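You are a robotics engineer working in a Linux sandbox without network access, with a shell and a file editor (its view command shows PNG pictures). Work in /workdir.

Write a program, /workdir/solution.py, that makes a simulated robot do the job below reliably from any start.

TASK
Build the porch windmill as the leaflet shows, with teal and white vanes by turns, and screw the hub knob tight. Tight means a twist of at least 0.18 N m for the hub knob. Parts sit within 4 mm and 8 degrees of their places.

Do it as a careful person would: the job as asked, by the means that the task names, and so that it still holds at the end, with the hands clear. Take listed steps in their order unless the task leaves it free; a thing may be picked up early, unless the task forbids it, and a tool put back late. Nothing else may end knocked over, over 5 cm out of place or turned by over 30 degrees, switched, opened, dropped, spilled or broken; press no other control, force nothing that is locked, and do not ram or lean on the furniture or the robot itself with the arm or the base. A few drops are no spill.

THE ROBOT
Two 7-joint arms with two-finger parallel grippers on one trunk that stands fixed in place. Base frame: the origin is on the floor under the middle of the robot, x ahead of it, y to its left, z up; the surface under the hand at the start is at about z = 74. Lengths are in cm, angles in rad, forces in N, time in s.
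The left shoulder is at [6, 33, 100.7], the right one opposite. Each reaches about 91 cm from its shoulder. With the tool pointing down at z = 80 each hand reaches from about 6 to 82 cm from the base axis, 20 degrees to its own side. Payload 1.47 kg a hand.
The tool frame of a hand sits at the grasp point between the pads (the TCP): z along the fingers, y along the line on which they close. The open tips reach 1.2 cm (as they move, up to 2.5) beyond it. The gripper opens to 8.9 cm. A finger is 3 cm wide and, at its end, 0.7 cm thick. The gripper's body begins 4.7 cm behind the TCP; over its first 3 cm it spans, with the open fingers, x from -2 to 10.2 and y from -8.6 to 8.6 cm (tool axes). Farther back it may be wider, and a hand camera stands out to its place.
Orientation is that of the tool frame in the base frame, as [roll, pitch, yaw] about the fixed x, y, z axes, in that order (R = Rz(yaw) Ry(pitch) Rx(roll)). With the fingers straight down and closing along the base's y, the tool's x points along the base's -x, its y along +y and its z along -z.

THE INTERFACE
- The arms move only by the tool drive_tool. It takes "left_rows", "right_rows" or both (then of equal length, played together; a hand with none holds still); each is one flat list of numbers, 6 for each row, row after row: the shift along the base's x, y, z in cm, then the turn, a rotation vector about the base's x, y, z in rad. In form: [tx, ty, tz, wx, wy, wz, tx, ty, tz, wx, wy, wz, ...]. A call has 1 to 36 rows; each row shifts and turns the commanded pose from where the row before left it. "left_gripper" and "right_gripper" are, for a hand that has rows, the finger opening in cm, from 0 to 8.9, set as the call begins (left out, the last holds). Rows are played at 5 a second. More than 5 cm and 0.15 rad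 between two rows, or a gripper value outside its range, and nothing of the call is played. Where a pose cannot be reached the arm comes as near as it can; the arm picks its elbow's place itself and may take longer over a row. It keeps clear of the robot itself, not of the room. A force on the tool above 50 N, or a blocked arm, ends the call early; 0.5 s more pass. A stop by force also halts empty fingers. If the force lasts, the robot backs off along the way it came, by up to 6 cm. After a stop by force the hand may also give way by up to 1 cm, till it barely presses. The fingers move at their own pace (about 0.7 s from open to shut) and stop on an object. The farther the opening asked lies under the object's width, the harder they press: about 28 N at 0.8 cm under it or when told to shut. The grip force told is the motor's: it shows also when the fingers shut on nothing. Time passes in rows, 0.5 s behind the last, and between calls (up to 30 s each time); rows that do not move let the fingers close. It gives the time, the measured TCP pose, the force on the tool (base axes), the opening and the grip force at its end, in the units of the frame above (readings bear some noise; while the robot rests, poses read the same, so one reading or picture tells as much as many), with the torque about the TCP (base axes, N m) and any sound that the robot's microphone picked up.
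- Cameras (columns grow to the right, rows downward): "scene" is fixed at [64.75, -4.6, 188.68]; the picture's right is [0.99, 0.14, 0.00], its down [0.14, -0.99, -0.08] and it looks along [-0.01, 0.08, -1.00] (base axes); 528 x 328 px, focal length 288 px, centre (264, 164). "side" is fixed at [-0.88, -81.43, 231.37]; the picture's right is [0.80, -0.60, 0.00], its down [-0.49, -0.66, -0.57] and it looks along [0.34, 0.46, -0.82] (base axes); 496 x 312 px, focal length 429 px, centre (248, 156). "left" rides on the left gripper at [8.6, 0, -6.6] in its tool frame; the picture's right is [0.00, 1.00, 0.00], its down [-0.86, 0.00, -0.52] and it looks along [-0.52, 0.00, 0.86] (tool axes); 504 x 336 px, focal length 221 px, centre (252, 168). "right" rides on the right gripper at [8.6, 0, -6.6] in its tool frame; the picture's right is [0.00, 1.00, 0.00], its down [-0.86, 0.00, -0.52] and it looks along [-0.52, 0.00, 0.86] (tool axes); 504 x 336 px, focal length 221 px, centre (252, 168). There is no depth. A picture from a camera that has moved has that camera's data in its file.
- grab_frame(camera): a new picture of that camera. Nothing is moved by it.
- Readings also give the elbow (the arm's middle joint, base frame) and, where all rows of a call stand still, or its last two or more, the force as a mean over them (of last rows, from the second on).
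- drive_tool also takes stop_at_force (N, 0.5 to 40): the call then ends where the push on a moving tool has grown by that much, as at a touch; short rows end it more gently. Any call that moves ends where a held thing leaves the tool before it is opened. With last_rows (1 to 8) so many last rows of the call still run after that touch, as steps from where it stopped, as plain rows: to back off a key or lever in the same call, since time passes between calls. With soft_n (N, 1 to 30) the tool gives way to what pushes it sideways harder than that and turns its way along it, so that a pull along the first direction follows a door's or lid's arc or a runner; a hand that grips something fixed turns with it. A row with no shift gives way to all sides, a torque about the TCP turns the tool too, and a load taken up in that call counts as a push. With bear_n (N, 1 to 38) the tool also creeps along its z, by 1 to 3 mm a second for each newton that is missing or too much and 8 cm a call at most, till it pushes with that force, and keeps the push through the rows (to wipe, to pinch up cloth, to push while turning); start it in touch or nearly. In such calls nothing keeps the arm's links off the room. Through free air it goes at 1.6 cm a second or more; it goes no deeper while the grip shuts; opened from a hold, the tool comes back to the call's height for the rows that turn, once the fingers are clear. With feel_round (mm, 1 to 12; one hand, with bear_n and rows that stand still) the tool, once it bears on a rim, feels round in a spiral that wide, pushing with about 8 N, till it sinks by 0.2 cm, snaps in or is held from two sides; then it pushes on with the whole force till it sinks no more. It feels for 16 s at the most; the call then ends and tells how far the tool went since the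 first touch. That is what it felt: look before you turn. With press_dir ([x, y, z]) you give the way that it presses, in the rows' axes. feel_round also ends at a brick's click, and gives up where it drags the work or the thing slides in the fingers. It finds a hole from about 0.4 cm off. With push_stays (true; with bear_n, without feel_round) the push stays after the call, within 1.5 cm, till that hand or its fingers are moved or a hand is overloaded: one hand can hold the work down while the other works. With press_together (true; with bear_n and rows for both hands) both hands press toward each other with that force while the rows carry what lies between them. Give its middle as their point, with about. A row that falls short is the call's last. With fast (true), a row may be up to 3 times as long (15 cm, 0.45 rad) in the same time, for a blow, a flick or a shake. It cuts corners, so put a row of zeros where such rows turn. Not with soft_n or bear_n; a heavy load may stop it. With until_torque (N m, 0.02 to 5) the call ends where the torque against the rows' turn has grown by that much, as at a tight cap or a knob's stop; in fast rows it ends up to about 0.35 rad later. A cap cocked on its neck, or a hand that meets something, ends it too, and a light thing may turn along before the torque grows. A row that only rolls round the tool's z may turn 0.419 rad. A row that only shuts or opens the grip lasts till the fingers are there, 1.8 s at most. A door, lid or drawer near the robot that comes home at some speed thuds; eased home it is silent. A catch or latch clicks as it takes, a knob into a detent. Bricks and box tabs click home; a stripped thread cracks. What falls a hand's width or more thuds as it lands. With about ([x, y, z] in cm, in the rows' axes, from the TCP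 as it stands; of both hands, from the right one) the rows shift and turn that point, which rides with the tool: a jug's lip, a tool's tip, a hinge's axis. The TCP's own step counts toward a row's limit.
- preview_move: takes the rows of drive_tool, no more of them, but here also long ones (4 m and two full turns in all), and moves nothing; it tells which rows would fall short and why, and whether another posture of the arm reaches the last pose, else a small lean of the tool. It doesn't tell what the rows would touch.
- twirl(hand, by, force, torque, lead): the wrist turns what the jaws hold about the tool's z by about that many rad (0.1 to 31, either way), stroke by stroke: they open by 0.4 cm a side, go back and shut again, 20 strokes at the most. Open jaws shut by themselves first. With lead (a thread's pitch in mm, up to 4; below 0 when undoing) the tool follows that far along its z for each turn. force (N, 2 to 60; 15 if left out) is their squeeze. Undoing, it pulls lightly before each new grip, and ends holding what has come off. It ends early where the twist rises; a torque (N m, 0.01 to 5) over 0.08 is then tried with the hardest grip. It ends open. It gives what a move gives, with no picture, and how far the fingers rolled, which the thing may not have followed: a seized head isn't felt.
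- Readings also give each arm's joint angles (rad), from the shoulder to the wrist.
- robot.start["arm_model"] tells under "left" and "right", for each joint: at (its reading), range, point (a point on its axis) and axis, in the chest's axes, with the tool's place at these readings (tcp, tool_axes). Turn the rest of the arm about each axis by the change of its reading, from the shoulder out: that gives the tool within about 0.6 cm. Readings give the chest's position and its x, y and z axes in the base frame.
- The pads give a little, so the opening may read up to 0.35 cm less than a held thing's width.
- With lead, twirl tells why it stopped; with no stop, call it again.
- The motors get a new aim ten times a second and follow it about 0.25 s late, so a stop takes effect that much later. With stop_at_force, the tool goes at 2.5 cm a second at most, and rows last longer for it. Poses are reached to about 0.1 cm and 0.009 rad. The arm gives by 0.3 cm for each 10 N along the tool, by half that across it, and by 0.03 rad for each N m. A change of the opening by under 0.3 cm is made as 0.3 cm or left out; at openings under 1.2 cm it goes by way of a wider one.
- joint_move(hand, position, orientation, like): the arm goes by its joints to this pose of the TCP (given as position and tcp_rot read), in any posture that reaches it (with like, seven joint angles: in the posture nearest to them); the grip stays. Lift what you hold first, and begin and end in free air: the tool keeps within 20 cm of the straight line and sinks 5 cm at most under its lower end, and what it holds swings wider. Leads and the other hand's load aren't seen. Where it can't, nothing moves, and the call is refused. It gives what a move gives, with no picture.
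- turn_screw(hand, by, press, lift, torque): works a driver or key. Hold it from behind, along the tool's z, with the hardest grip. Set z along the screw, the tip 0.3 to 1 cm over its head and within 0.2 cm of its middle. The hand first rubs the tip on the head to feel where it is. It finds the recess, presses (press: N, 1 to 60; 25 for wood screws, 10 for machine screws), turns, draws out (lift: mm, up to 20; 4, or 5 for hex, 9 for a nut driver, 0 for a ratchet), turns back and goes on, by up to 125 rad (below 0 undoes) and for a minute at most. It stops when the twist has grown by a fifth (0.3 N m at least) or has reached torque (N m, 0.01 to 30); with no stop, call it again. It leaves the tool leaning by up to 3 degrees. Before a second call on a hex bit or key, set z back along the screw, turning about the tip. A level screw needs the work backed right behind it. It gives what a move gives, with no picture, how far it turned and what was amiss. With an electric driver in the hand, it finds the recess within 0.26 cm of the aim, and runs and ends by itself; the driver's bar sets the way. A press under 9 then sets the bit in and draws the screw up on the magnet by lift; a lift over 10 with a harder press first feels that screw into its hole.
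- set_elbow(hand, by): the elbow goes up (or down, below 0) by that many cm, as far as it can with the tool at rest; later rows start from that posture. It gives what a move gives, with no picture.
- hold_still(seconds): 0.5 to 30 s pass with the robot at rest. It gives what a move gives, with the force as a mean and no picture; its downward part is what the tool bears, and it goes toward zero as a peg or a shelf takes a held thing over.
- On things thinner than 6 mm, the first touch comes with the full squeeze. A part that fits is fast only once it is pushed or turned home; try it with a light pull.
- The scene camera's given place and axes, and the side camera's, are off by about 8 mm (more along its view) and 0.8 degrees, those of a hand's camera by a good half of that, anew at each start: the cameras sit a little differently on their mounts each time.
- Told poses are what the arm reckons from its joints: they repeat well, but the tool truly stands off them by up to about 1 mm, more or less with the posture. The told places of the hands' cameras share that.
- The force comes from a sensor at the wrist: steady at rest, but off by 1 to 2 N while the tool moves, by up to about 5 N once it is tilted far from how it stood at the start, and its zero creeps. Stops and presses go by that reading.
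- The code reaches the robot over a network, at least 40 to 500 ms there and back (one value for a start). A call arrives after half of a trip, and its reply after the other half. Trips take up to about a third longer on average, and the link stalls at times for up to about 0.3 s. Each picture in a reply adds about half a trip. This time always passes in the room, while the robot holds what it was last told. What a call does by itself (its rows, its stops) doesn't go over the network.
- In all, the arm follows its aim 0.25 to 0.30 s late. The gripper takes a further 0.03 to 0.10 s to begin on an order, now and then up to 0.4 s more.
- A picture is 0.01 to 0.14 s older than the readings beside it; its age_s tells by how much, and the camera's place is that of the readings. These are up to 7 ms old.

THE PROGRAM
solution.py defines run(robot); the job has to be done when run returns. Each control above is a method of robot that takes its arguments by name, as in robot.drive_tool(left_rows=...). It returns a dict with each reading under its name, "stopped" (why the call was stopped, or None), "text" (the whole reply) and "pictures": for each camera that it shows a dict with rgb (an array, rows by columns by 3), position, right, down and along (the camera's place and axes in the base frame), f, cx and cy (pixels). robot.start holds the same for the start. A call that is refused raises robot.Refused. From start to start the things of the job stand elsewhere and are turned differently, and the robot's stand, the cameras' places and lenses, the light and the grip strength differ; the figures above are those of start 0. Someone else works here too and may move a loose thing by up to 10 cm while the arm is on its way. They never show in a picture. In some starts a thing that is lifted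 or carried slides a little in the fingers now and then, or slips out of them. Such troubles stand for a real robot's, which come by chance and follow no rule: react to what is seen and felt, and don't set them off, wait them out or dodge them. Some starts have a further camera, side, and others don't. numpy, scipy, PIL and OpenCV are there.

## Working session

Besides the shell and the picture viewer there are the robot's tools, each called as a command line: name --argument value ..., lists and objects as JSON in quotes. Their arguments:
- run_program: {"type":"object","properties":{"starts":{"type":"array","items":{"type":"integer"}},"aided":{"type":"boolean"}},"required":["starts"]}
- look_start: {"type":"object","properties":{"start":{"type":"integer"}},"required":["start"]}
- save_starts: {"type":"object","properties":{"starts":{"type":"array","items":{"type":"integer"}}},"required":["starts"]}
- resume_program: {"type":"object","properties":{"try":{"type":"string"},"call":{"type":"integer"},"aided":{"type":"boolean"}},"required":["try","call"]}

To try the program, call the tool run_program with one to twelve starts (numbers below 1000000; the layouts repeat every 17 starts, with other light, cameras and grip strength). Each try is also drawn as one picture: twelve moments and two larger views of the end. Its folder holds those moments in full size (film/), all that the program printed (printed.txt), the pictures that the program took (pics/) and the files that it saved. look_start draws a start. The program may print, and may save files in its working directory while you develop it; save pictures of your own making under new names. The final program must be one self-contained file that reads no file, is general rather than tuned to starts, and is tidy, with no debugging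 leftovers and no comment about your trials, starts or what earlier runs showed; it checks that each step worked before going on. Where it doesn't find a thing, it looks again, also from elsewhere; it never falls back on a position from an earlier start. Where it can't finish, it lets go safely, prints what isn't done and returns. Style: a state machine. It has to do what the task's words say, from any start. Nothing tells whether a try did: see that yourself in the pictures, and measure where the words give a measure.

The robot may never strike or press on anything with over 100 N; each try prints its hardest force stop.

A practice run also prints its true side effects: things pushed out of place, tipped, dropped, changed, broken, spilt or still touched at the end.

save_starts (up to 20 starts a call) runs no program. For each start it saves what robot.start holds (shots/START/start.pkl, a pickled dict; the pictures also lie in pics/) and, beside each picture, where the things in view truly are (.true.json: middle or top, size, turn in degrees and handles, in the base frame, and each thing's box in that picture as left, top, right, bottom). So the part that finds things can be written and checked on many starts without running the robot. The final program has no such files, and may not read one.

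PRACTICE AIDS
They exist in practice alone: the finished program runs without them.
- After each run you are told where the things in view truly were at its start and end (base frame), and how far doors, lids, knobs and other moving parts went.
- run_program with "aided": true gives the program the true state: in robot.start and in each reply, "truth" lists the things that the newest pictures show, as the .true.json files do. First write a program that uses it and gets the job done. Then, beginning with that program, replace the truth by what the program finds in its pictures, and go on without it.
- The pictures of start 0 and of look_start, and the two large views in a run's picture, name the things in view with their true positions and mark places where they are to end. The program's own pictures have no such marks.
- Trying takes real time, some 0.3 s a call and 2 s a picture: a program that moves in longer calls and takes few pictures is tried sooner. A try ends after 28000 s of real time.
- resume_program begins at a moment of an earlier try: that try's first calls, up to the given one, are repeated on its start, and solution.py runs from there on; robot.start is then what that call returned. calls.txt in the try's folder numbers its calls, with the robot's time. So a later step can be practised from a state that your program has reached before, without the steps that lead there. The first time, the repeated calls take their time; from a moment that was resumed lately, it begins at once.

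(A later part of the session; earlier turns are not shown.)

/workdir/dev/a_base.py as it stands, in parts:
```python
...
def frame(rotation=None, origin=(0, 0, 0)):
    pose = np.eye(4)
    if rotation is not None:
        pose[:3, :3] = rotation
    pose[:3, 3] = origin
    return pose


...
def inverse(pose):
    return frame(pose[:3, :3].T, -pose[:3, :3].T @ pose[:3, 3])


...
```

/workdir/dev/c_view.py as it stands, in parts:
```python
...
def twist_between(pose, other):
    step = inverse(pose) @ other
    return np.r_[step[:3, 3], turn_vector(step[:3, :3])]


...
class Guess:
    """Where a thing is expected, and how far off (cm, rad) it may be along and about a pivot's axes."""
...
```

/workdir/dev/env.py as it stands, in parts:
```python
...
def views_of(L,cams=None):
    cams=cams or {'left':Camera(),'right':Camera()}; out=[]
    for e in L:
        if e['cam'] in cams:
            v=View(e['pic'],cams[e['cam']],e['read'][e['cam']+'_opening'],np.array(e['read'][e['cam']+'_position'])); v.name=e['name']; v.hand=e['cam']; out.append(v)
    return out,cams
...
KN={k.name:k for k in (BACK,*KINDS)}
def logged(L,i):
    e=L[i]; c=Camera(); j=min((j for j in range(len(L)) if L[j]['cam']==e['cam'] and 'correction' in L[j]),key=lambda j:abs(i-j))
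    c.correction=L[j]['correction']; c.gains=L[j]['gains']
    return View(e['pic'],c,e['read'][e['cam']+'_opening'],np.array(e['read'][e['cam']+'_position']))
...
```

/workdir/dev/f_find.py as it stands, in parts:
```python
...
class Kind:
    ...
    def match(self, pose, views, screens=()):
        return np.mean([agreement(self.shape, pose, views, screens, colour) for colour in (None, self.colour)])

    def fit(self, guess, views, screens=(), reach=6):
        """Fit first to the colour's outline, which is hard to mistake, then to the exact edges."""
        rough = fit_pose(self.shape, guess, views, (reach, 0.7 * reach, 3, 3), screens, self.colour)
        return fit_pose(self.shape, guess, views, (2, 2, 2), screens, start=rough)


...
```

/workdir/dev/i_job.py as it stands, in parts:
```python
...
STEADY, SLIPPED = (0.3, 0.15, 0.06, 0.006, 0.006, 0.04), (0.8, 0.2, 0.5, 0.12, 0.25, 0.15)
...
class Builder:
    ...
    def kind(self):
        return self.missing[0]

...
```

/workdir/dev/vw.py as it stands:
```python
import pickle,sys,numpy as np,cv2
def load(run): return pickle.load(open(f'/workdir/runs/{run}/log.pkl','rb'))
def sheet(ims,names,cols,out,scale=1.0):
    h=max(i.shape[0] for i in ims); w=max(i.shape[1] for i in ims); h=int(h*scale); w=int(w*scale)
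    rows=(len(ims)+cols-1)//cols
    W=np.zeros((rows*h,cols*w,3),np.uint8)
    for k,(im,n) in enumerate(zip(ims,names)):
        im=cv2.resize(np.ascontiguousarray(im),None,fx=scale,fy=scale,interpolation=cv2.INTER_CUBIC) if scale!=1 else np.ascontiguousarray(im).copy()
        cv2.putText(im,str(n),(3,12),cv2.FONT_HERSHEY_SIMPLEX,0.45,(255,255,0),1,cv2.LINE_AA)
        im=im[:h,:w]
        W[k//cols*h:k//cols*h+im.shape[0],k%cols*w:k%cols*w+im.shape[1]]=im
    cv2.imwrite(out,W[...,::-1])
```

View /workdir/tmp/a.png

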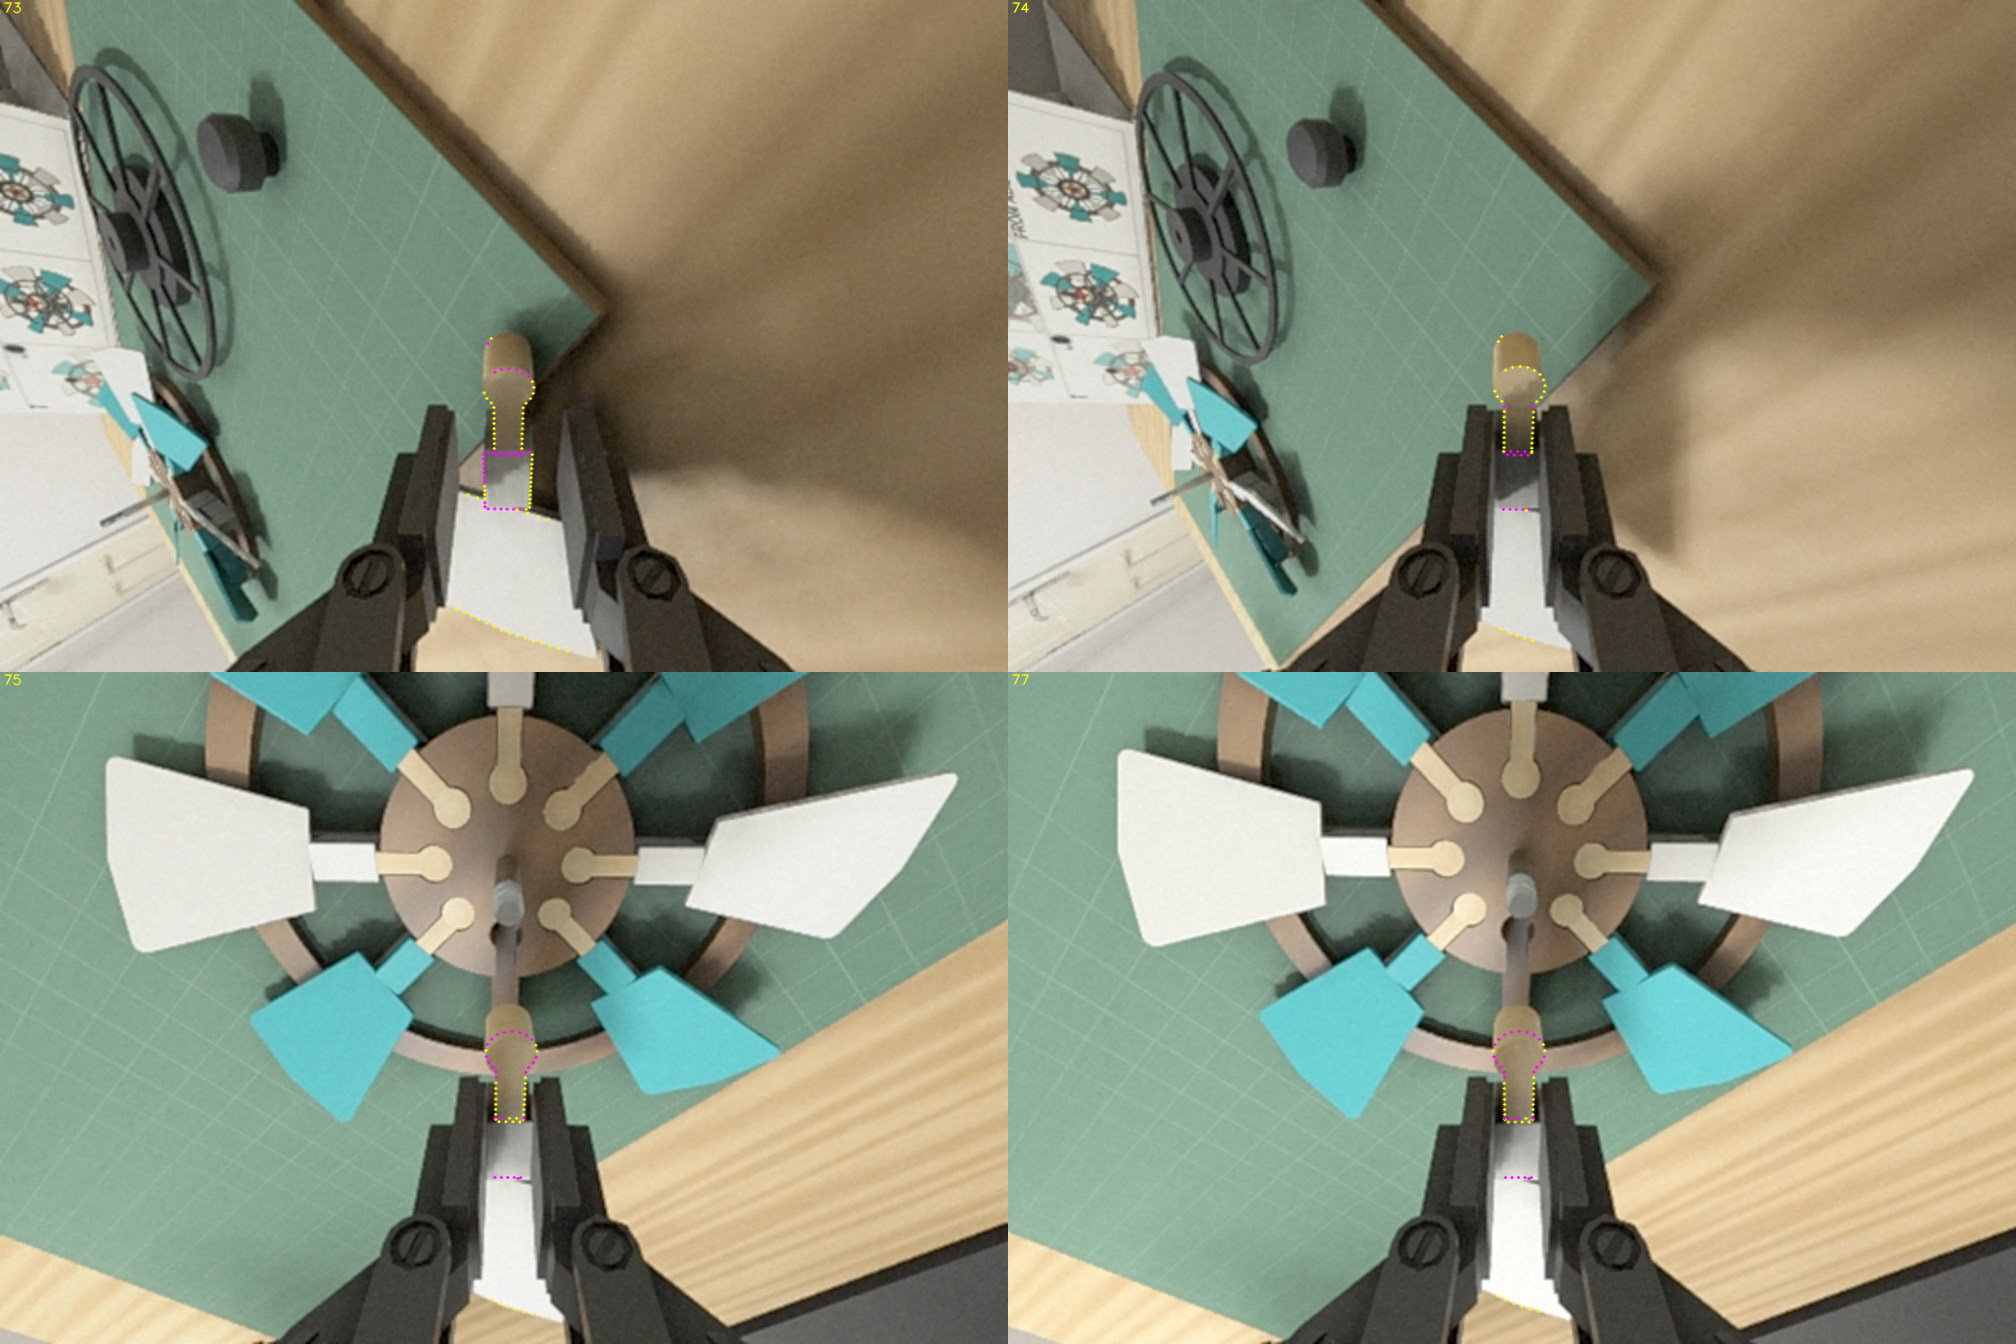

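```bash
cd /workdir && cat > dev/t_hold.py <<'EOF'
exec(open('/workdir/dev/env.py').read())
import re
def tw(a,b):
    t=twist_between(a,b); return np.r_[t[:3],np.degrees(t[3:])].round(2)
for run in sys.argv[1:]:
    L=load(run); lines=open(f'/workdir/runs/{run}/out.txt').read().split('\n'); state=None; hold=None; print(run)
    for i,l in enumerate(lines):
        if l.startswith('=='): state=l.split()[1]
        if l.startswith('hold'):
            k=int(lines[i+1].strip()[1:]); v=logged(L,k); name,pose=L[k]['fits'][0]; kind=KN[name]
            if state=='weigh_up': hold=inverse(v.tool)@pose; continue
            p=v.tool@hold; tips=v.tool@frame(None,2*Z)
            st=kind.fit(Guess(p,STEADY,tips),[v],(),7)
            print(k,name,'unchanged %.2f steady %.2f'%(kind.match(p,[v]),kind.match(st,[v])),tw(p,st))
EOF
python3 dev/t_hold.py 019_start50 019_start49 019_start47
```

```text
019_start50
14 teal vane unchanged 0.52 steady 0.79 [-0.03 -0.02  0.05 -0.11  0.37 -0.13]
16 teal vane unchanged 0.43 steady 0.81 [-0.04 -0.01  0.07 -0.    0.82 -0.33]
18 teal vane unchanged 0.43 steady 0.73 [-0.04  0.01  0.04  0.24  0.98 -0.53]
20 teal vane unchanged 0.41 steady 0.72 [-0.04  0.03  0.02  0.29  1.02 -0.74]
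22 teal vane unchanged 0.39 steady 0.71 [-0.05  0.02  0.02  0.28  1.06 -0.66]
29 teal vane unchanged 0.56 steady 0.71 [ 0.01  0.04 -0.01  0.04  0.11 -0.11]
36 teal vane unchanged 0.75 steady 0.79 [-0.   -0.    0.05  0.09  0.37  0.14]
43 teal vane unchanged 0.78 steady 0.79 [-0.01 -0.01  0.02  0.11  0.37  0.04]
50 white vane unchanged 0.66 steady 0.73 [ 0.    0.05  0.02  0.09  0.   -0.12]
57 white vane unchanged 0.80 steady 0.82 [-0.02  0.    0.01  0.02  0.13  0.11]
64 white vane unchanged 0.58 steady 0.71 [ 0.03  0.02 -0.02  0.04 -0.09 -0.07]
66 white vane unchanged 0.53 steady 0.72 [ 0.03  0.02 -0.02  0.08  0.01  0.08]
68 white vane unchanged 0.53 steady 0.72 [ 0.02  0.02 -0.01  0.09  0.09  0.05]
75 white vane unchanged 0.35 steady 0.38 [ 0.   -0.    0.01 -0.04  0.12 -0.06]
77 white vane unchanged 0.21 steady 0.38 [-0.22 -0.02  0.03 -0.03 -0.    0.65]
79 white vane unchanged 0.20 steady 0.37 [-0.22 -0.02  0.02 -0.02  0.03  0.62]
81 white vane unchanged 0.20 steady 0.37 [-0.21 -0.02  0.02 -0.02  0.1   0.74]
83 white vane unchanged 0.19 steady 0.34 [-0.29 -0.03  0.01 -0.    0.2   0.96]
85 white vane unchanged 0.20 steady 0.35 [-0.14 -0.05  0.01 -0.    0.3   2.07]
87 white vane unchanged 0.18 steady 0.33 [-0.36 -0.03 -0.   -0.    0.14  1.13]
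89 white vane unchanged 0.19 steady 0.33 [-0.1  -0.11 -0.    0.03  0.25  4.5 ]
90 white vane unchanged 0.16 steady 0.27 [-0.4  -0.08 -0.01 -0.    0.25  2.42]
99 white vane unchanged 0.81 steady 0.81 [ 0.    0.01 -0.02 -0.08 -0.05 -0.12]
107 hoop unchanged 0.60 steady 0.63 [ 0.   -0.02  0.01  0.   -0.   -0.02]
114 disc unchanged 0.76 steady 0.77 [ 0.    0.02 -0.03  0.01  0.05  0.01]
121 star unchanged 0.65 steady 0.88 [-0.03 -0.04 -0.02 -0.23  0.11  0.29]
128 knob unchanged 0.50 steady 0.49 [-0.03  0.01  0.03  0.07 -0.08  0.05]
019_start49
14 teal vane unchanged 0.79 steady 0.80 [-0.01 -0.   -0.01  0.06  0.13  0.  ]
16 teal vane unchanged 0.77 steady 0.81 [-0.01 -0.   -0.01  0.05  0.15 -0.04]
18 teal vane unchanged 0.78 steady 0.82 [-0.01 -0.   -0.01  0.04  0.14 -0.04]
20 teal vane unchanged 0.76 steady 0.78 [-0.01  0.   -0.    0.06  0.21 -0.08]
22 teal vane unchanged 0.75 steady 0.79 [-0.01 -0.   -0.01  0.03  0.19 -0.06]
24 teal vane unchanged 0.74 steady 0.81 [-0.02 -0.   -0.    0.05  0.26 -0.07]
26 teal vane unchanged 0.73 steady 0.79 [-0.02 -0.   -0.01  0.06  0.27 -0.07]
33 teal vane unchanged 0.66 steady 0.64 [-0.01  0.03  0.03 -0.05 -0.04 -0.07]
40 teal vane unchanged 0.60 steady 0.83 [-0.02 -0.06  0.06  0.06  0.31  0.13]
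47 teal vane unchanged 0.64 steady 0.80 [-0.03 -0.04  0.    0.12  0.26  0.31]
54 white vane unchanged 0.70 steady 0.73 [ 0.01  0.    0.04  0.08  0.15 -0.17]
56 white vane unchanged 0.60 steady 0.73 [ 0.01  0.01  0.04  0.08  0.17 -0.25]
63 white vane unchanged 0.83 steady 0.85 [ 0.    0.02 -0.02  0.02 -0.01  0.03]
70 white vane unchanged 0.16 steady 0.68 [-0.04  0.06 -0.07  0.37  1.16 -0.61]
77 white vane unchanged 0.56 steady 0.69 [ 0.02  0.03 -0.   -0.06 -0.04  0.02]
85 hoop unchanged 0.69 steady 0.66 [ 0.01 -0.   -0.02 -0.02 -0.03 -0.01]
98 disc unchanged 0.87 steady 0.88 [-0.01 -0.    0.01 -0.1  -0.16  0.6 ]
105 star unchanged 0.83 steady 0.86 [ 0.03 -0.    0.02 -0.03  0.23 -0.06]
112 knob unchanged 0.65 steady 0.66 [-0.01  0.01  0.02 -0.04  0.14 -0.03]
019_start47
14 teal vane unchanged 0.79 steady 0.82 [ 0.01  0.02  0.03  0.12  0.23 -0.09]
16 teal vane unchanged 0.79 steady 0.81 [ 0.01  0.02  0.03  0.12  0.25 -0.13]
18 teal vane unchanged 0.74 steady 0.82 [ 0.    0.01  0.03  0.19  0.57 -0.06]
20 teal vane unchanged 0.74 steady 0.82 [ 0.    0.02  0.03  0.19  0.5  -0.13]
22 teal vane unchanged 0.68 steady 0.82 [ 0.01  0.02  0.03  0.24  0.55 -0.21]
24 teal vane unchanged 0.64 steady 0.81 [ 0.01  0.02  0.01  0.22  0.43 -0.17]
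31 teal vane unchanged 0.74 steady 0.75 [-0.01 -0.04 -0.   -0.01  0.16  0.14]
38 teal vane unchanged 0.57 steady 0.56 [-0.01 -0.02  0.03 -0.19 -0.26 -0.33]
44 teal vane unchanged 0.29 steady 0.68 [-0.03 -0.02  0.01 -0.29 -0.29 -0.55]
51 teal vane unchanged 0.66 steady 0.52 [ 0.05  0.02  0.09 -0.21 -0.31 -0.3 ]
57 teal vane unchanged 0.38 steady 0.75 [-0.03  0.   -0.03  0.04  0.32  0.35]
59 teal vane unchanged 0.33 steady 0.74 [-0.04 -0.   -0.03  0.04  0.39  0.46]
61 teal vane unchanged 0.30 steady 0.76 [-0.04 -0.01 -0.02  0.03  0.4   0.51]
68 white vane unchanged 0.69 steady 0.69 [-0.   -0.01 -0.01  0.05 -0.06  0.07]
75 white vane unchanged 0.65 steady 0.83 [ 0.03 -0.02 -0.03 -0.02 -0.1   0.  ]
82 white vane unchanged 0.75 steady 0.75 [-0.    0.02  0.02 -0.    0.09 -0.1 ]
89 white vane unchanged 0.62 steady 0.72 [-0.02  0.01 -0.    0.11  0.06  0.01]
95 white vane unchanged 0.77 steady 0.76 [ 0.01 -0.03  0.   -0.09 -0.1   0.08]
103 hoop unchanged 0.55 steady 0.58 [-0.02 -0.01  0.02  0.06  0.01  0.03]
114 disc unchanged 0.75 steady 0.74 [ 0.   -0.03  0.04 -0.21  0.14  0.43]
121 star unchanged 0.59 steady 0.82 [-0.03  0.06 -0.03  0.06  0.13 -0.76]
128 knob unchanged 0.06 steady 0.11 [-0.12  0.19  0.01 -0.06 -0.02  1.16]
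129 knob unchanged 0.04 steady 0.08 [-0.3  -0.   -0.   -0.03  0.02 -0.45]
135 knob unchanged 0.57 steady 0.57 [-0.04 -0.    0.04  0.07 -0.13 -0.37]
```

```bash
cd /workdir && cat > dev/t_hold.py <<'EOF'
exec(open('/workdir/dev/env.py').read())
import re
def tw(a,b):
    t=twist_between(a,b); return np.r_[t[:3],np.degrees(t[3:])].round(2)
for run in sys.argv[1:]:
    L=load(run); lines=open(f'/workdir/runs/{run}/out.txt').read().split('\n'); state=None; hold=None; print(run)
    V,cams=views_of(L)
    for i,l in enumerate(lines):
        if l.startswith('=='): state=l.split()[1]
        if l.startswith('hold'):
            k=int(lines[i+1].strip()[1:]); v=V[k]; v.camera.correction=L[k]['correction']; v.camera.gains=L[k]['gains']; name,pose=L[k]['fits'][0]; kind=KN[name]
            if state=='weigh_up': hold=inverse(v.tool)@pose; m0=kind.match(pose,[v]); continue
            p=v.tool@hold; tips=v.tool@frame(None,2*Z)
            st=kind.fit(Guess(p,STEADY,tips),[v],(),7)
            print(k,name,'first %.2f unchanged %.2f steady %.2f'%(m0,kind.match(p,[v]),kind.match(st,[v])),tw(p,st))
EOF
python3 dev/t_hold.py 019_start50 019_start49 019_start47; grep -n -B12 -A22 '#128' runs/019_start47/out.txt | cut -c1-220
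```

```text
019_start50
14 teal vane first 0.70 unchanged 0.71 steady 0.79 [-0.03  0.    0.03 -0.1   0.38 -0.13]
16 teal vane first 0.70 unchanged 0.59 steady 0.81 [-0.04  0.02  0.05 -0.    0.83 -0.33]
18 teal vane first 0.70 unchanged 0.46 steady 0.73 [-0.04  0.03  0.02  0.24  1.   -0.53]
20 teal vane first 0.70 unchanged 0.41 steady 0.72 [-0.04  0.05  0.01  0.28  1.06 -0.73]
22 teal vane first 0.70 unchanged 0.38 steady 0.71 [-0.04  0.05  0.01  0.28  1.07 -0.66]
29 teal vane first 0.64 unchanged 0.69 steady 0.71 [-0.    0.02  0.01  0.03  0.11 -0.11]
36 teal vane first 0.74 unchanged 0.77 steady 0.79 [ 0.01 -0.02  0.05  0.08  0.37  0.14]
43 teal vane first 0.74 unchanged 0.78 steady 0.79 [-0.   -0.01  0.04  0.09  0.36  0.04]
50 white vane first 0.78 unchanged 0.74 steady 0.73 [ 0.01  0.03  0.02  0.09  0.   -0.12]
57 white vane first 0.79 unchanged 0.82 steady 0.82 [ 0.   -0.01  0.02  0.02  0.13  0.11]
64 white vane first 0.77 unchanged 0.70 steady 0.71 [ 0.    0.02 -0.01  0.03 -0.1  -0.07]
66 white vane first 0.77 unchanged 0.66 steady 0.72 [ 0.    0.01 -0.01  0.08 -0.    0.08]
68 white vane first 0.77 unchanged 0.64 steady 0.72 [-0.    0.02  0.    0.09  0.08  0.05]
75 white vane first 0.44 unchanged 0.38 steady 0.37 [-0.18  0.01  0.03 -0.01 -0.29 -0.12]
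77 white vane first 0.44 unchanged 0.21 steady 0.38 [-0.2  -0.    0.03 -0.03 -0.02  0.5 ]
79 white vane first 0.44 unchanged 0.20 steady 0.36 [-0.2  -0.01  0.02 -0.02  0.01  0.55]
81 white vane first 0.44 unchanged 0.21 steady 0.36 [-0.19 -0.01  0.02 -0.02  0.08  0.63]
83 white vane first 0.44 unchanged 0.21 steady 0.34 [-0.12 -0.03  0.02 -0.    0.24  1.77]
85 white vane first 0.44 unchanged 0.22 steady 0.34 [-0.12 -0.04  0.01  0.    0.28  1.99]
87 white vane first 0.44 unchanged 0.20 steady 0.33 [-0.36 -0.02  0.   -0.    0.1   0.99]
89 white vane first 0.44 unchanged 0.20 steady 0.30 [-0.16 -0.09 -0.    0.01  0.29  3.77]
90 white vane first 0.44 unchanged 0.18 steady 0.27 [-0.38 -0.07 -0.01 -0.    0.24  2.31]
99 white vane first 0.77 unchanged 0.81 steady 0.81 [ 0.01  0.01 -0.01 -0.08 -0.06 -0.12]
107 hoop first 0.62 unchanged 0.63 steady 0.63 [ 0.    0.   -0.    0.   -0.   -0.02]
114 disc first 0.67 unchanged 0.76 steady 0.77 [ 0.03  0.01 -0.03  0.01  0.04  0.  ]
121 star first 0.85 unchanged 0.84 steady 0.88 [-0.02  0.   -0.   -0.2   0.12  0.29]
128 knob first 0.70 unchanged 0.57 steady 0.52 [-0.03 -0.01  0.02  0.08 -0.1   0.11]
019_start49
14 teal vane first 0.75 unchanged 0.80 steady 0.80 [-0.02 -0.01  0.01  0.05  0.13  0.01]
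16 teal vane first 0.75 unchanged 0.79 steady 0.81 [-0.02 -0.    0.01  0.05  0.15 -0.04]
18 teal vane first 0.75 unchanged 0.80 steady 0.82 [-0.02 -0.    0.    0.04  0.14 -0.04]
20 teal vane first 0.75 unchanged 0.78 steady 0.78 [-0.02  0.    0.01  0.05  0.2  -0.08]
22 teal vane first 0.75 unchanged 0.77 steady 0.80 [-0.02 -0.    0.    0.02  0.18 -0.06]
24 teal vane first 0.75 unchanged 0.74 steady 0.81 [-0.02 -0.    0.01  0.04  0.25 -0.07]
26 teal vane first 0.75 unchanged 0.75 steady 0.79 [-0.02 -0.    0.01  0.05  0.26 -0.07]
33 teal vane first 0.76 unchanged 0.68 steady 0.64 [ 0.    0.01  0.02 -0.05 -0.04 -0.07]
40 teal vane first 0.74 unchanged 0.80 steady 0.83 [ 0.   -0.03  0.04  0.07  0.31  0.14]
47 teal vane first 0.78 unchanged 0.70 steady 0.80 [ 0.01 -0.02  0.03  0.11  0.25  0.31]
54 white vane first 0.77 unchanged 0.74 steady 0.73 [ 0.    0.02  0.03  0.08  0.15 -0.17]
56 white vane first 0.77 unchanged 0.68 steady 0.73 [ 0.    0.02  0.04  0.08  0.17 -0.25]
63 white vane first 0.79 unchanged 0.84 steady 0.85 [ 0.01 -0.01 -0.01  0.02 -0.02  0.03]
70 white vane first 0.78 unchanged 0.17 steady 0.68 [-0.03  0.07 -0.07  0.37  1.13 -0.6 ]
77 white vane first 0.80 unchanged 0.70 steady 0.69 [ 0.    0.   -0.01 -0.06 -0.05  0.01]
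85 hoop first 0.67 unchanged 0.66 steady 0.66 [ 0.   -0.   -0.   -0.02 -0.03 -0.01]
98 disc first 0.84 unchanged 0.87 steady 0.88 [ 0.01  0.   -0.   -0.11 -0.16  0.59]
105 star first 0.94 unchanged 0.86 steady 0.86 [ 0.   -0.01  0.01 -0.04  0.23 -0.05]
112 knob first 0.85 unchanged 0.65 steady 0.66 [-0.02 -0.01  0.01 -0.04  0.14 -0.02]
019_start47
14 teal vane first 0.81 unchanged 0.72 steady 0.81 [ 0.01 -0.01  0.02  0.12  0.23 -0.09]
16 teal vane first 0.81 unchanged 0.67 steady 0.81 [-0.   -0.01  0.02  0.13  0.27 -0.14]
18 teal vane first 0.81 unchanged 0.64 steady 0.82 [-0.   -0.02  0.03  0.19  0.57 -0.07]
20 teal vane first 0.81 unchanged 0.63 steady 0.82 [-0.   -0.01  0.02  0.19  0.5  -0.13]
22 teal vane first 0.81 unchanged 0.59 steady 0.82 [ 0.   -0.01  0.02  0.25  0.55 -0.21]
24 teal vane first 0.81 unchanged 0.62 steady 0.81 [ 0.   -0.01  0.    0.23  0.45 -0.18]
31 teal vane first 0.71 unchanged 0.76 steady 0.75 [ 0.01 -0.02  0.01 -0.01  0.14  0.13]
38 teal vane first 0.66 unchanged 0.59 steady 0.56 [-0.01  0.    0.04 -0.19 -0.27 -0.32]
44 teal vane first 0.51 unchanged 0.48 steady 0.67 [-0.    0.01  0.   -0.29 -0.28 -0.55]
51 teal vane first 0.77 unchanged 0.59 steady 0.51 [ 0.04  0.    0.08 -0.21 -0.28 -0.3 ]
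57 teal vane first 0.42 unchanged 0.53 steady 0.74 [-0.02 -0.01 -0.03  0.05  0.33  0.34]
59 teal vane first 0.42 unchanged 0.49 steady 0.74 [-0.02 -0.01 -0.03  0.04  0.39  0.46]
61 teal vane first 0.42 unchanged 0.47 steady 0.76 [-0.02 -0.02 -0.03  0.04  0.41  0.51]
68 white vane first 0.69 unchanged 0.70 steady 0.69 [ 0.   -0.01  0.    0.04 -0.06  0.07]
75 white vane first 0.81 unchanged 0.82 steady 0.83 [ 0.01 -0.01 -0.03 -0.02 -0.11  0.01]
82 white vane first 0.77 unchanged 0.73 steady 0.75 [ 0.    0.    0.02 -0.    0.09 -0.1 ]
89 white vane first 0.84 unchanged 0.70 steady 0.72 [0.01 0.02 0.   0.11 0.06 0.01]
95 white vane first 0.65 unchanged 0.74 steady 0.76 [ 0.   -0.01  0.02 -0.1  -0.13  0.08]
103 hoop first 0.61 unchanged 0.59 steady 0.58 [ 0.   -0.01 -0.    0.05  0.01  0.02]
114 disc first 0.77 unchanged 0.74 steady 0.74 [ 0.01 -0.02  0.04 -0.2   0.14  0.41]
121 star first 0.96 unchanged 0.79 steady 0.82 [-0.01  0.04 -0.02  0.06  0.13 -0.76]
128 knob first 0.75 unchanged 0.06 steady 0.11 [-0.14  0.19  0.   -0.05 -0.02  1.31]
129 knob first 0.75 unchanged 0.05 steady 0.07 [-0.32 -0.   -0.   -0.02  0.03 -0.36]
135 knob first 0.44 unchanged 0.55 steady 0.57 [-0.06 -0.01  0.04  0.07 -0.13 -0.37]
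393-== approach 766.9
394-pick right cost 0.0 open 4.2 [-0.03  0.07 -3.11  2.2   0.91 -1.36] change [-0.03 -0.1  -0.17 -2.42  0.14 -1.27] 0.71
395-   #125
396-== grasp 775.8
397-down None [-0.02  0.04  0.05] -0.1 0.54
398-   #126
399-== weigh_up 784.2
400-hold [ 0.08  0.05 -0.08  0.11 -0.17 -0.22] [0.8] 2.68
401-   #127
402-== hover 785.2
403-way None
404-hold [-0.14  0.19  0.   -0.05 -0.02  1.31] [0.16] 2.56
405:   #128
406-== stage 794.5
407-way [86.4 86.4 86.4 84.  81.3 81.3]
408-hold [-0.32 -0.   -0.   -0.02  0.03 -0.36] [0.12] 2.56
409-   #129
410-staged [38.55 13.47 75.3 ] 0.12 None -0.4
411-== review 806.3
412-back [ 0.02 -0.05  0.03  0.    0.   -0.05] 0.73
413-review [0.79 0.78 0.83 0.84 0.91 0.82 0.9  0.9  0.55 0.96 0.96]
414-== select 813.2
415-== inspect 813.2
416-knob [38.3  13.46 75.29] moved [-0.25 -0.01 -0.  ] match 0.94 tilt 0.11
417-   #131
418-== approach 827.0
419-pick right cost 0.0 open 4.2 [-0.   -0.   -3.11 -0.05  0.1   2.64] change [ -0.02  -0.02  -0.23  -0.09  -0.01 -12.69] 0.77
420-   #132
421-== grasp 837.7
422-down None [-0.04 -0.08  0.01] -0.2 0.57
423-   #133
424-== weigh_up 845.3
425-hold [ 0.05 -0.05 -0.07  0.05 -0.19 -0.8 ] [0.49] 2.6
426-   #134
427-== hover 846.3
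```

```bash
cd /workdir && grep -c 'way None' runs/019_start*/out.txt; grep -c '^way' runs/019_start*/out.txt; grep -E '^(tighten|stroke|pull)' runs/019_start*/out.txt | cut -c1-260; cat runs/022_start50/out.txt | cut -c1-260 | head -40
```

```text
runs/019_start38/out.txt:6
runs/019_start47/out.txt:3
runs/019_start49/out.txt:3
runs/019_start50/out.txt:5
runs/019_start38/out.txt:9
runs/019_start47/out.txt:17
runs/019_start49/out.txt:13
runs/019_start50/out.txt:14
runs/019_start47/out.txt:stroke 0.67 turns [-1.4  0.9  4.2] 0.05 85.19 
runs/019_start47/out.txt:pull 3.7 
runs/019_start47/out.txt:stroke 1.29 turns [-3.4 -0.9  7.9] 0.04 85.28 
runs/019_start47/out.txt:stroke 1.92 turns [-4.8 -2.   8.2] 0.03 85.22 
runs/019_start47/out.txt:stroke 2.54 turns [-1.6  0.9  8.1] 0.04 85.19 
runs/019_start47/out.txt:stroke 3.16 turns [-5.4 -3.   7.3] 0.04 85.08 
runs/019_start47/out.txt:stroke 3.79 turns [-1.3 -0.1  7.8] 0.04 85.04 
runs/019_start47/out.txt:stroke 4.41 turns [-4.4 -1.4  8.5] 0.03 84.96 
runs/019_start47/out.txt:stroke 4.73 turns [ 0.8  0.2 -0.1] 0.01 84.88 stopped in row 13 (right hand): the torque grew by the amount asked; t
runs/019_start47/out.txt:tighten zero 0.037 [0.   0.   0.17 0.22 0.25 0.3  0.27] 8.7 peak 0.276   
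runs/019_start49/out.txt:stroke 0.66 turns [-4.3 -4.4  5. ] 0.0 85.31 
runs/019_start49/out.txt:pull 4.1 
runs/019_start49/out.txt:stroke 1.29 turns [-2.2 -1.3  7.3] 0.01 85.35 
runs/019_start49/out.txt:stroke 1.93 turns [-2.1 -2.6  7.6] 0.01 85.34 
runs/019_start49/out.txt:stroke 2.56 turns [-1.8 -2.3  9. ] 0.02 85.29 
runs/019_start49/out.txt:stroke 3.19 turns [-1.9 -2.5  7. ] 0.01 85.21 
runs/019_start49/out.txt:stroke 3.82 turns [-3.1 -2.5  7.7] 0.02 85.05 
runs/019_start49/out.txt:stroke 4.46 turns [-2.6 -2.9  7.4] 0.0 84.97 
runs/019_start49/out.txt:stroke 4.79 turns [ 1.9 -0.1 -0.8] -0.06 84.97 stopped in row 13 (right hand): the torque grew by the amount asked; t
runs/019_start49/out.txt:tighten zero -0.007 [0.   0.   0.11 0.11 0.06 0.11 0.09 0.14 0.16 0.21 0.23 0.2  0.29 0.31] 6.1 peak 0.264   
runs/019_start50/out.txt:stroke 0.65 turns [-0.4 -0.9  4.1] 0.04 85.31 
runs/019_start50/out.txt:pull 3.8 
runs/019_start50/out.txt:stroke 1.27 turns [-2.8 -0.4  7.3] 0.04 85.37 
runs/019_start50/out.txt:stroke 1.88 turns [3.4 2.2 4. ] 0.05 85.28 
runs/019_start50/out.txt:stroke 2.49 turns [-1.9 -5.8  8.4] 0.06 85.23 
runs/019_start50/out.txt:stroke 3.11 turns [-2.2  2.7  8.9] 0.04 85.29 
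runs/019_start50/out.txt:stroke 3.72 turns [-2.5 -5.2  8.6] 0.04 85.08 
runs/019_start50/out.txt:stroke 4.34 turns [-4.9 -1.5  6.9] 0.04 85.0 
runs/019_start50/out.txt:stroke 4.71 turns [-0.4 -0.2  0.2] 0.11 84.97 stopped in row 15 (right hand): the torque grew by the amount asked; t
runs/019_start50/out.txt:tighten zero 0.065 [ 0.    0.    0.11  0.08  0.08  0.07  0.04 -0.04  0.08  0.17  0.2   0.23  0.17  0.22  0.21  0.15] 5.4 peak 0.212   
runs/019_start50/out.txt:tighten zero 0.062 [0.   0.   0.11 0.07 0.08 0.11 0.09 0.06 0.08 0.05] 6.6 peak 0.091   
runs/019_start50/out.txt:stroke 4.84 turns [0.7 0.2 0. ] 0.0 84.83 stopped in row 3 (right hand): the torque grew by the amount asked; th
runs/019_start50/out.txt:tighten zero 0.075 [ 0.    0.    0.15  0.14  0.12  0.07  0.   -0.03  0.05  0.03  0.08  0.14  0.22  0.18  0.2   0.15] 4.0 peak 0.202   
runs/019_start50/out.txt:tighten zero 0.038 [0.   0.   0.07 0.02 0.09 0.06 0.05 0.12 0.17] 7.1 peak 0.116   
runs/019_start50/out.txt:tighten zero 0.018 [0.   0.   0.26 0.29 0.23] 4.6 peak 0.262   
drift [ 0.    0.   -0.01] [ 0.3 -0.2 -0.3]
stopped in row 19 (left hand): the force on the tool changed by as much as was asked; the commanded pose now lies on the row's line, as far along as the tool got [0.7 0.5 0.8]
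held [-1.5  1.1  5.7] knob -44 star -1 back -91
drift [ 0.03 -0.01 -0.05] [0.2 0.  0.1]
knob 25 star -1 back -91
drift [ 0.01  0.04 -0.01] [ 0.1 -0.1  0. ]
fwd 0.0 [0.06 0.04 0.05 0.05 0.04 0.05 0.05 0.05 0.05 0.04 0.03 0.04] 0.1 knob -2 star -2 back -91
back 0.0 [ 0.    0.   -0.01 -0.02 -0.02  0.   -0.02  0.   -0.01  0.   -0.01  0.01] 0.3 knob 25 star -1 back -91
open 0.02
drift [0.03 0.04 0.  ] [ 0.3 -0.2  0.4]
fwd 0.4 [0.04 0.04 0.05 0.04 0.05 0.05 0.04 0.04 0.05 0.05 0.05 0.04] 5.5 knob -2 star -2 back -91
back 0.4 [-0.02 -0.03 -0.02 -0.02 -0.01 -0.01 -0.01 -0.02 -0.03 -0.03 -0.02 -0.01] 5.2 knob 25 star -1 back -91
open 0.0
drift [ 0.03 -0.04  0.06] [ 0.4 -0.1  0. ]
0 [0.04 0.02] open 2.64 knob 21 star -1 back -91
1 [0.03 0.04] open 2.64 knob 18 star -1 back -91
2 [0.04 0.03] open 2.64 knob 14 star -2 back -91
3 [0.05 0.04] open 2.64 knob 11 star -2 back -91
4 [0.05 0.03] open 2.64 knob 7 star -2 back -91
5 [0.06 0.04] open 2.64 knob 4 star -2 back -91
6 [0.05 0.02] open 2.64 knob 1 star -2 back -91
7 [0.04 0.04] open 2.64 knob -3 star -2 back -91
8 [0.04 0.06] open 2.64 knob -6 star -2 back -91
9 [0.06 0.06] open 2.64 knob -10 star -2 back -91
10 [0.05 0.04] open 2.64 knob -13 star -2 back -91
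11 [0.04 0.06] open 2.64 knob -17 star -2 back -91
12 [0.05 0.04] open 2.64 knob -20 star -2 back -91
13 [0.06 0.07] open 2.64 knob -23 star -2 back -91
14 [0.1  0.11] open 2.64 knob -27 star -2 back -91
15 [0.14 0.15] open 2.64 knob -30 star -2 back -91
16 [0.19 0.2 ] open 2.64 knob -34 star -3 back -91
17 [0.21 0.25] open 2.64 knob -37 star -3 back -91
18 [0.35 0.37] open 2.64 knob -40 star -3 back -91
19 [0.31 0.3 ] open 2.64 knob -41 star -4 back -91
20 [0.25 0.23] open 2.68 knob -42 star -4 back -91
21 [0.19 0.2 ] open 2.68 knob -42 star -4 back -91
22 [0.19 0.18] open 2.68 knob -43 star -4 back -91
23 [0.18 0.17] open 2.68 knob -43 star -5 back -91
24 [0.17 0.18] open 2.68 knob -43 star -5 back -91
25 [0.15 0.13] open 2.68 knob -43 star -5 back -91
```

```bash
cd /workdir && grep -h '!!' runs/01[489]_start*/out.txt runs/023*/out.txt | cut -c1-330 | sed -E 's/[0-9]+(\.[0-9]+)?/N/g' | sort | uniq -c | sort -rn | head -20; grep -h SETBACK runs/*/out.txt | cut -c1-250 | sort | uniq -c
```

```text
      2    !! N joint_move ['heard: thud', 'stopped (left hand): the held thing left the tool; the commanded pose is now the measured one']
      1    !! N joint_move ['heard: thud', 'stopped (right hand): the held thing left the tool; the commanded pose is now the measured one']
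      1    !! N drive_tool ['stopped in row N (left hand): the held thing left the tool; the commanded pose is now the measured one']
      1    !! N drive_tool ['left hand out of reach, approached as far as the arm can: row N (row N: the arm is stretched; short by N cm and N rad)']
      1    !! N drive_tool ['heard: thud', 'stopped in row N (left hand): the held thing left the tool; the commanded pose is now the measured one']
      6 SETBACK joint_move was refused: it found no way there; nothing moved
      1 SETBACK the left hand did not get to its goal: stopped (left hand): the held thing left the tool; the commanded pose is now the measured one
      1 SETBACK the left hand did not get to its goal: stopped in row 5 (left hand): the held thing left the tool; the commanded pose is now the measured one
      1 SETBACK the right hand did not get to its goal: stopped (right hand): the held thing left the tool; the commanded pose is now the measured one
      5 SETBACK the windmill's back was not found
```

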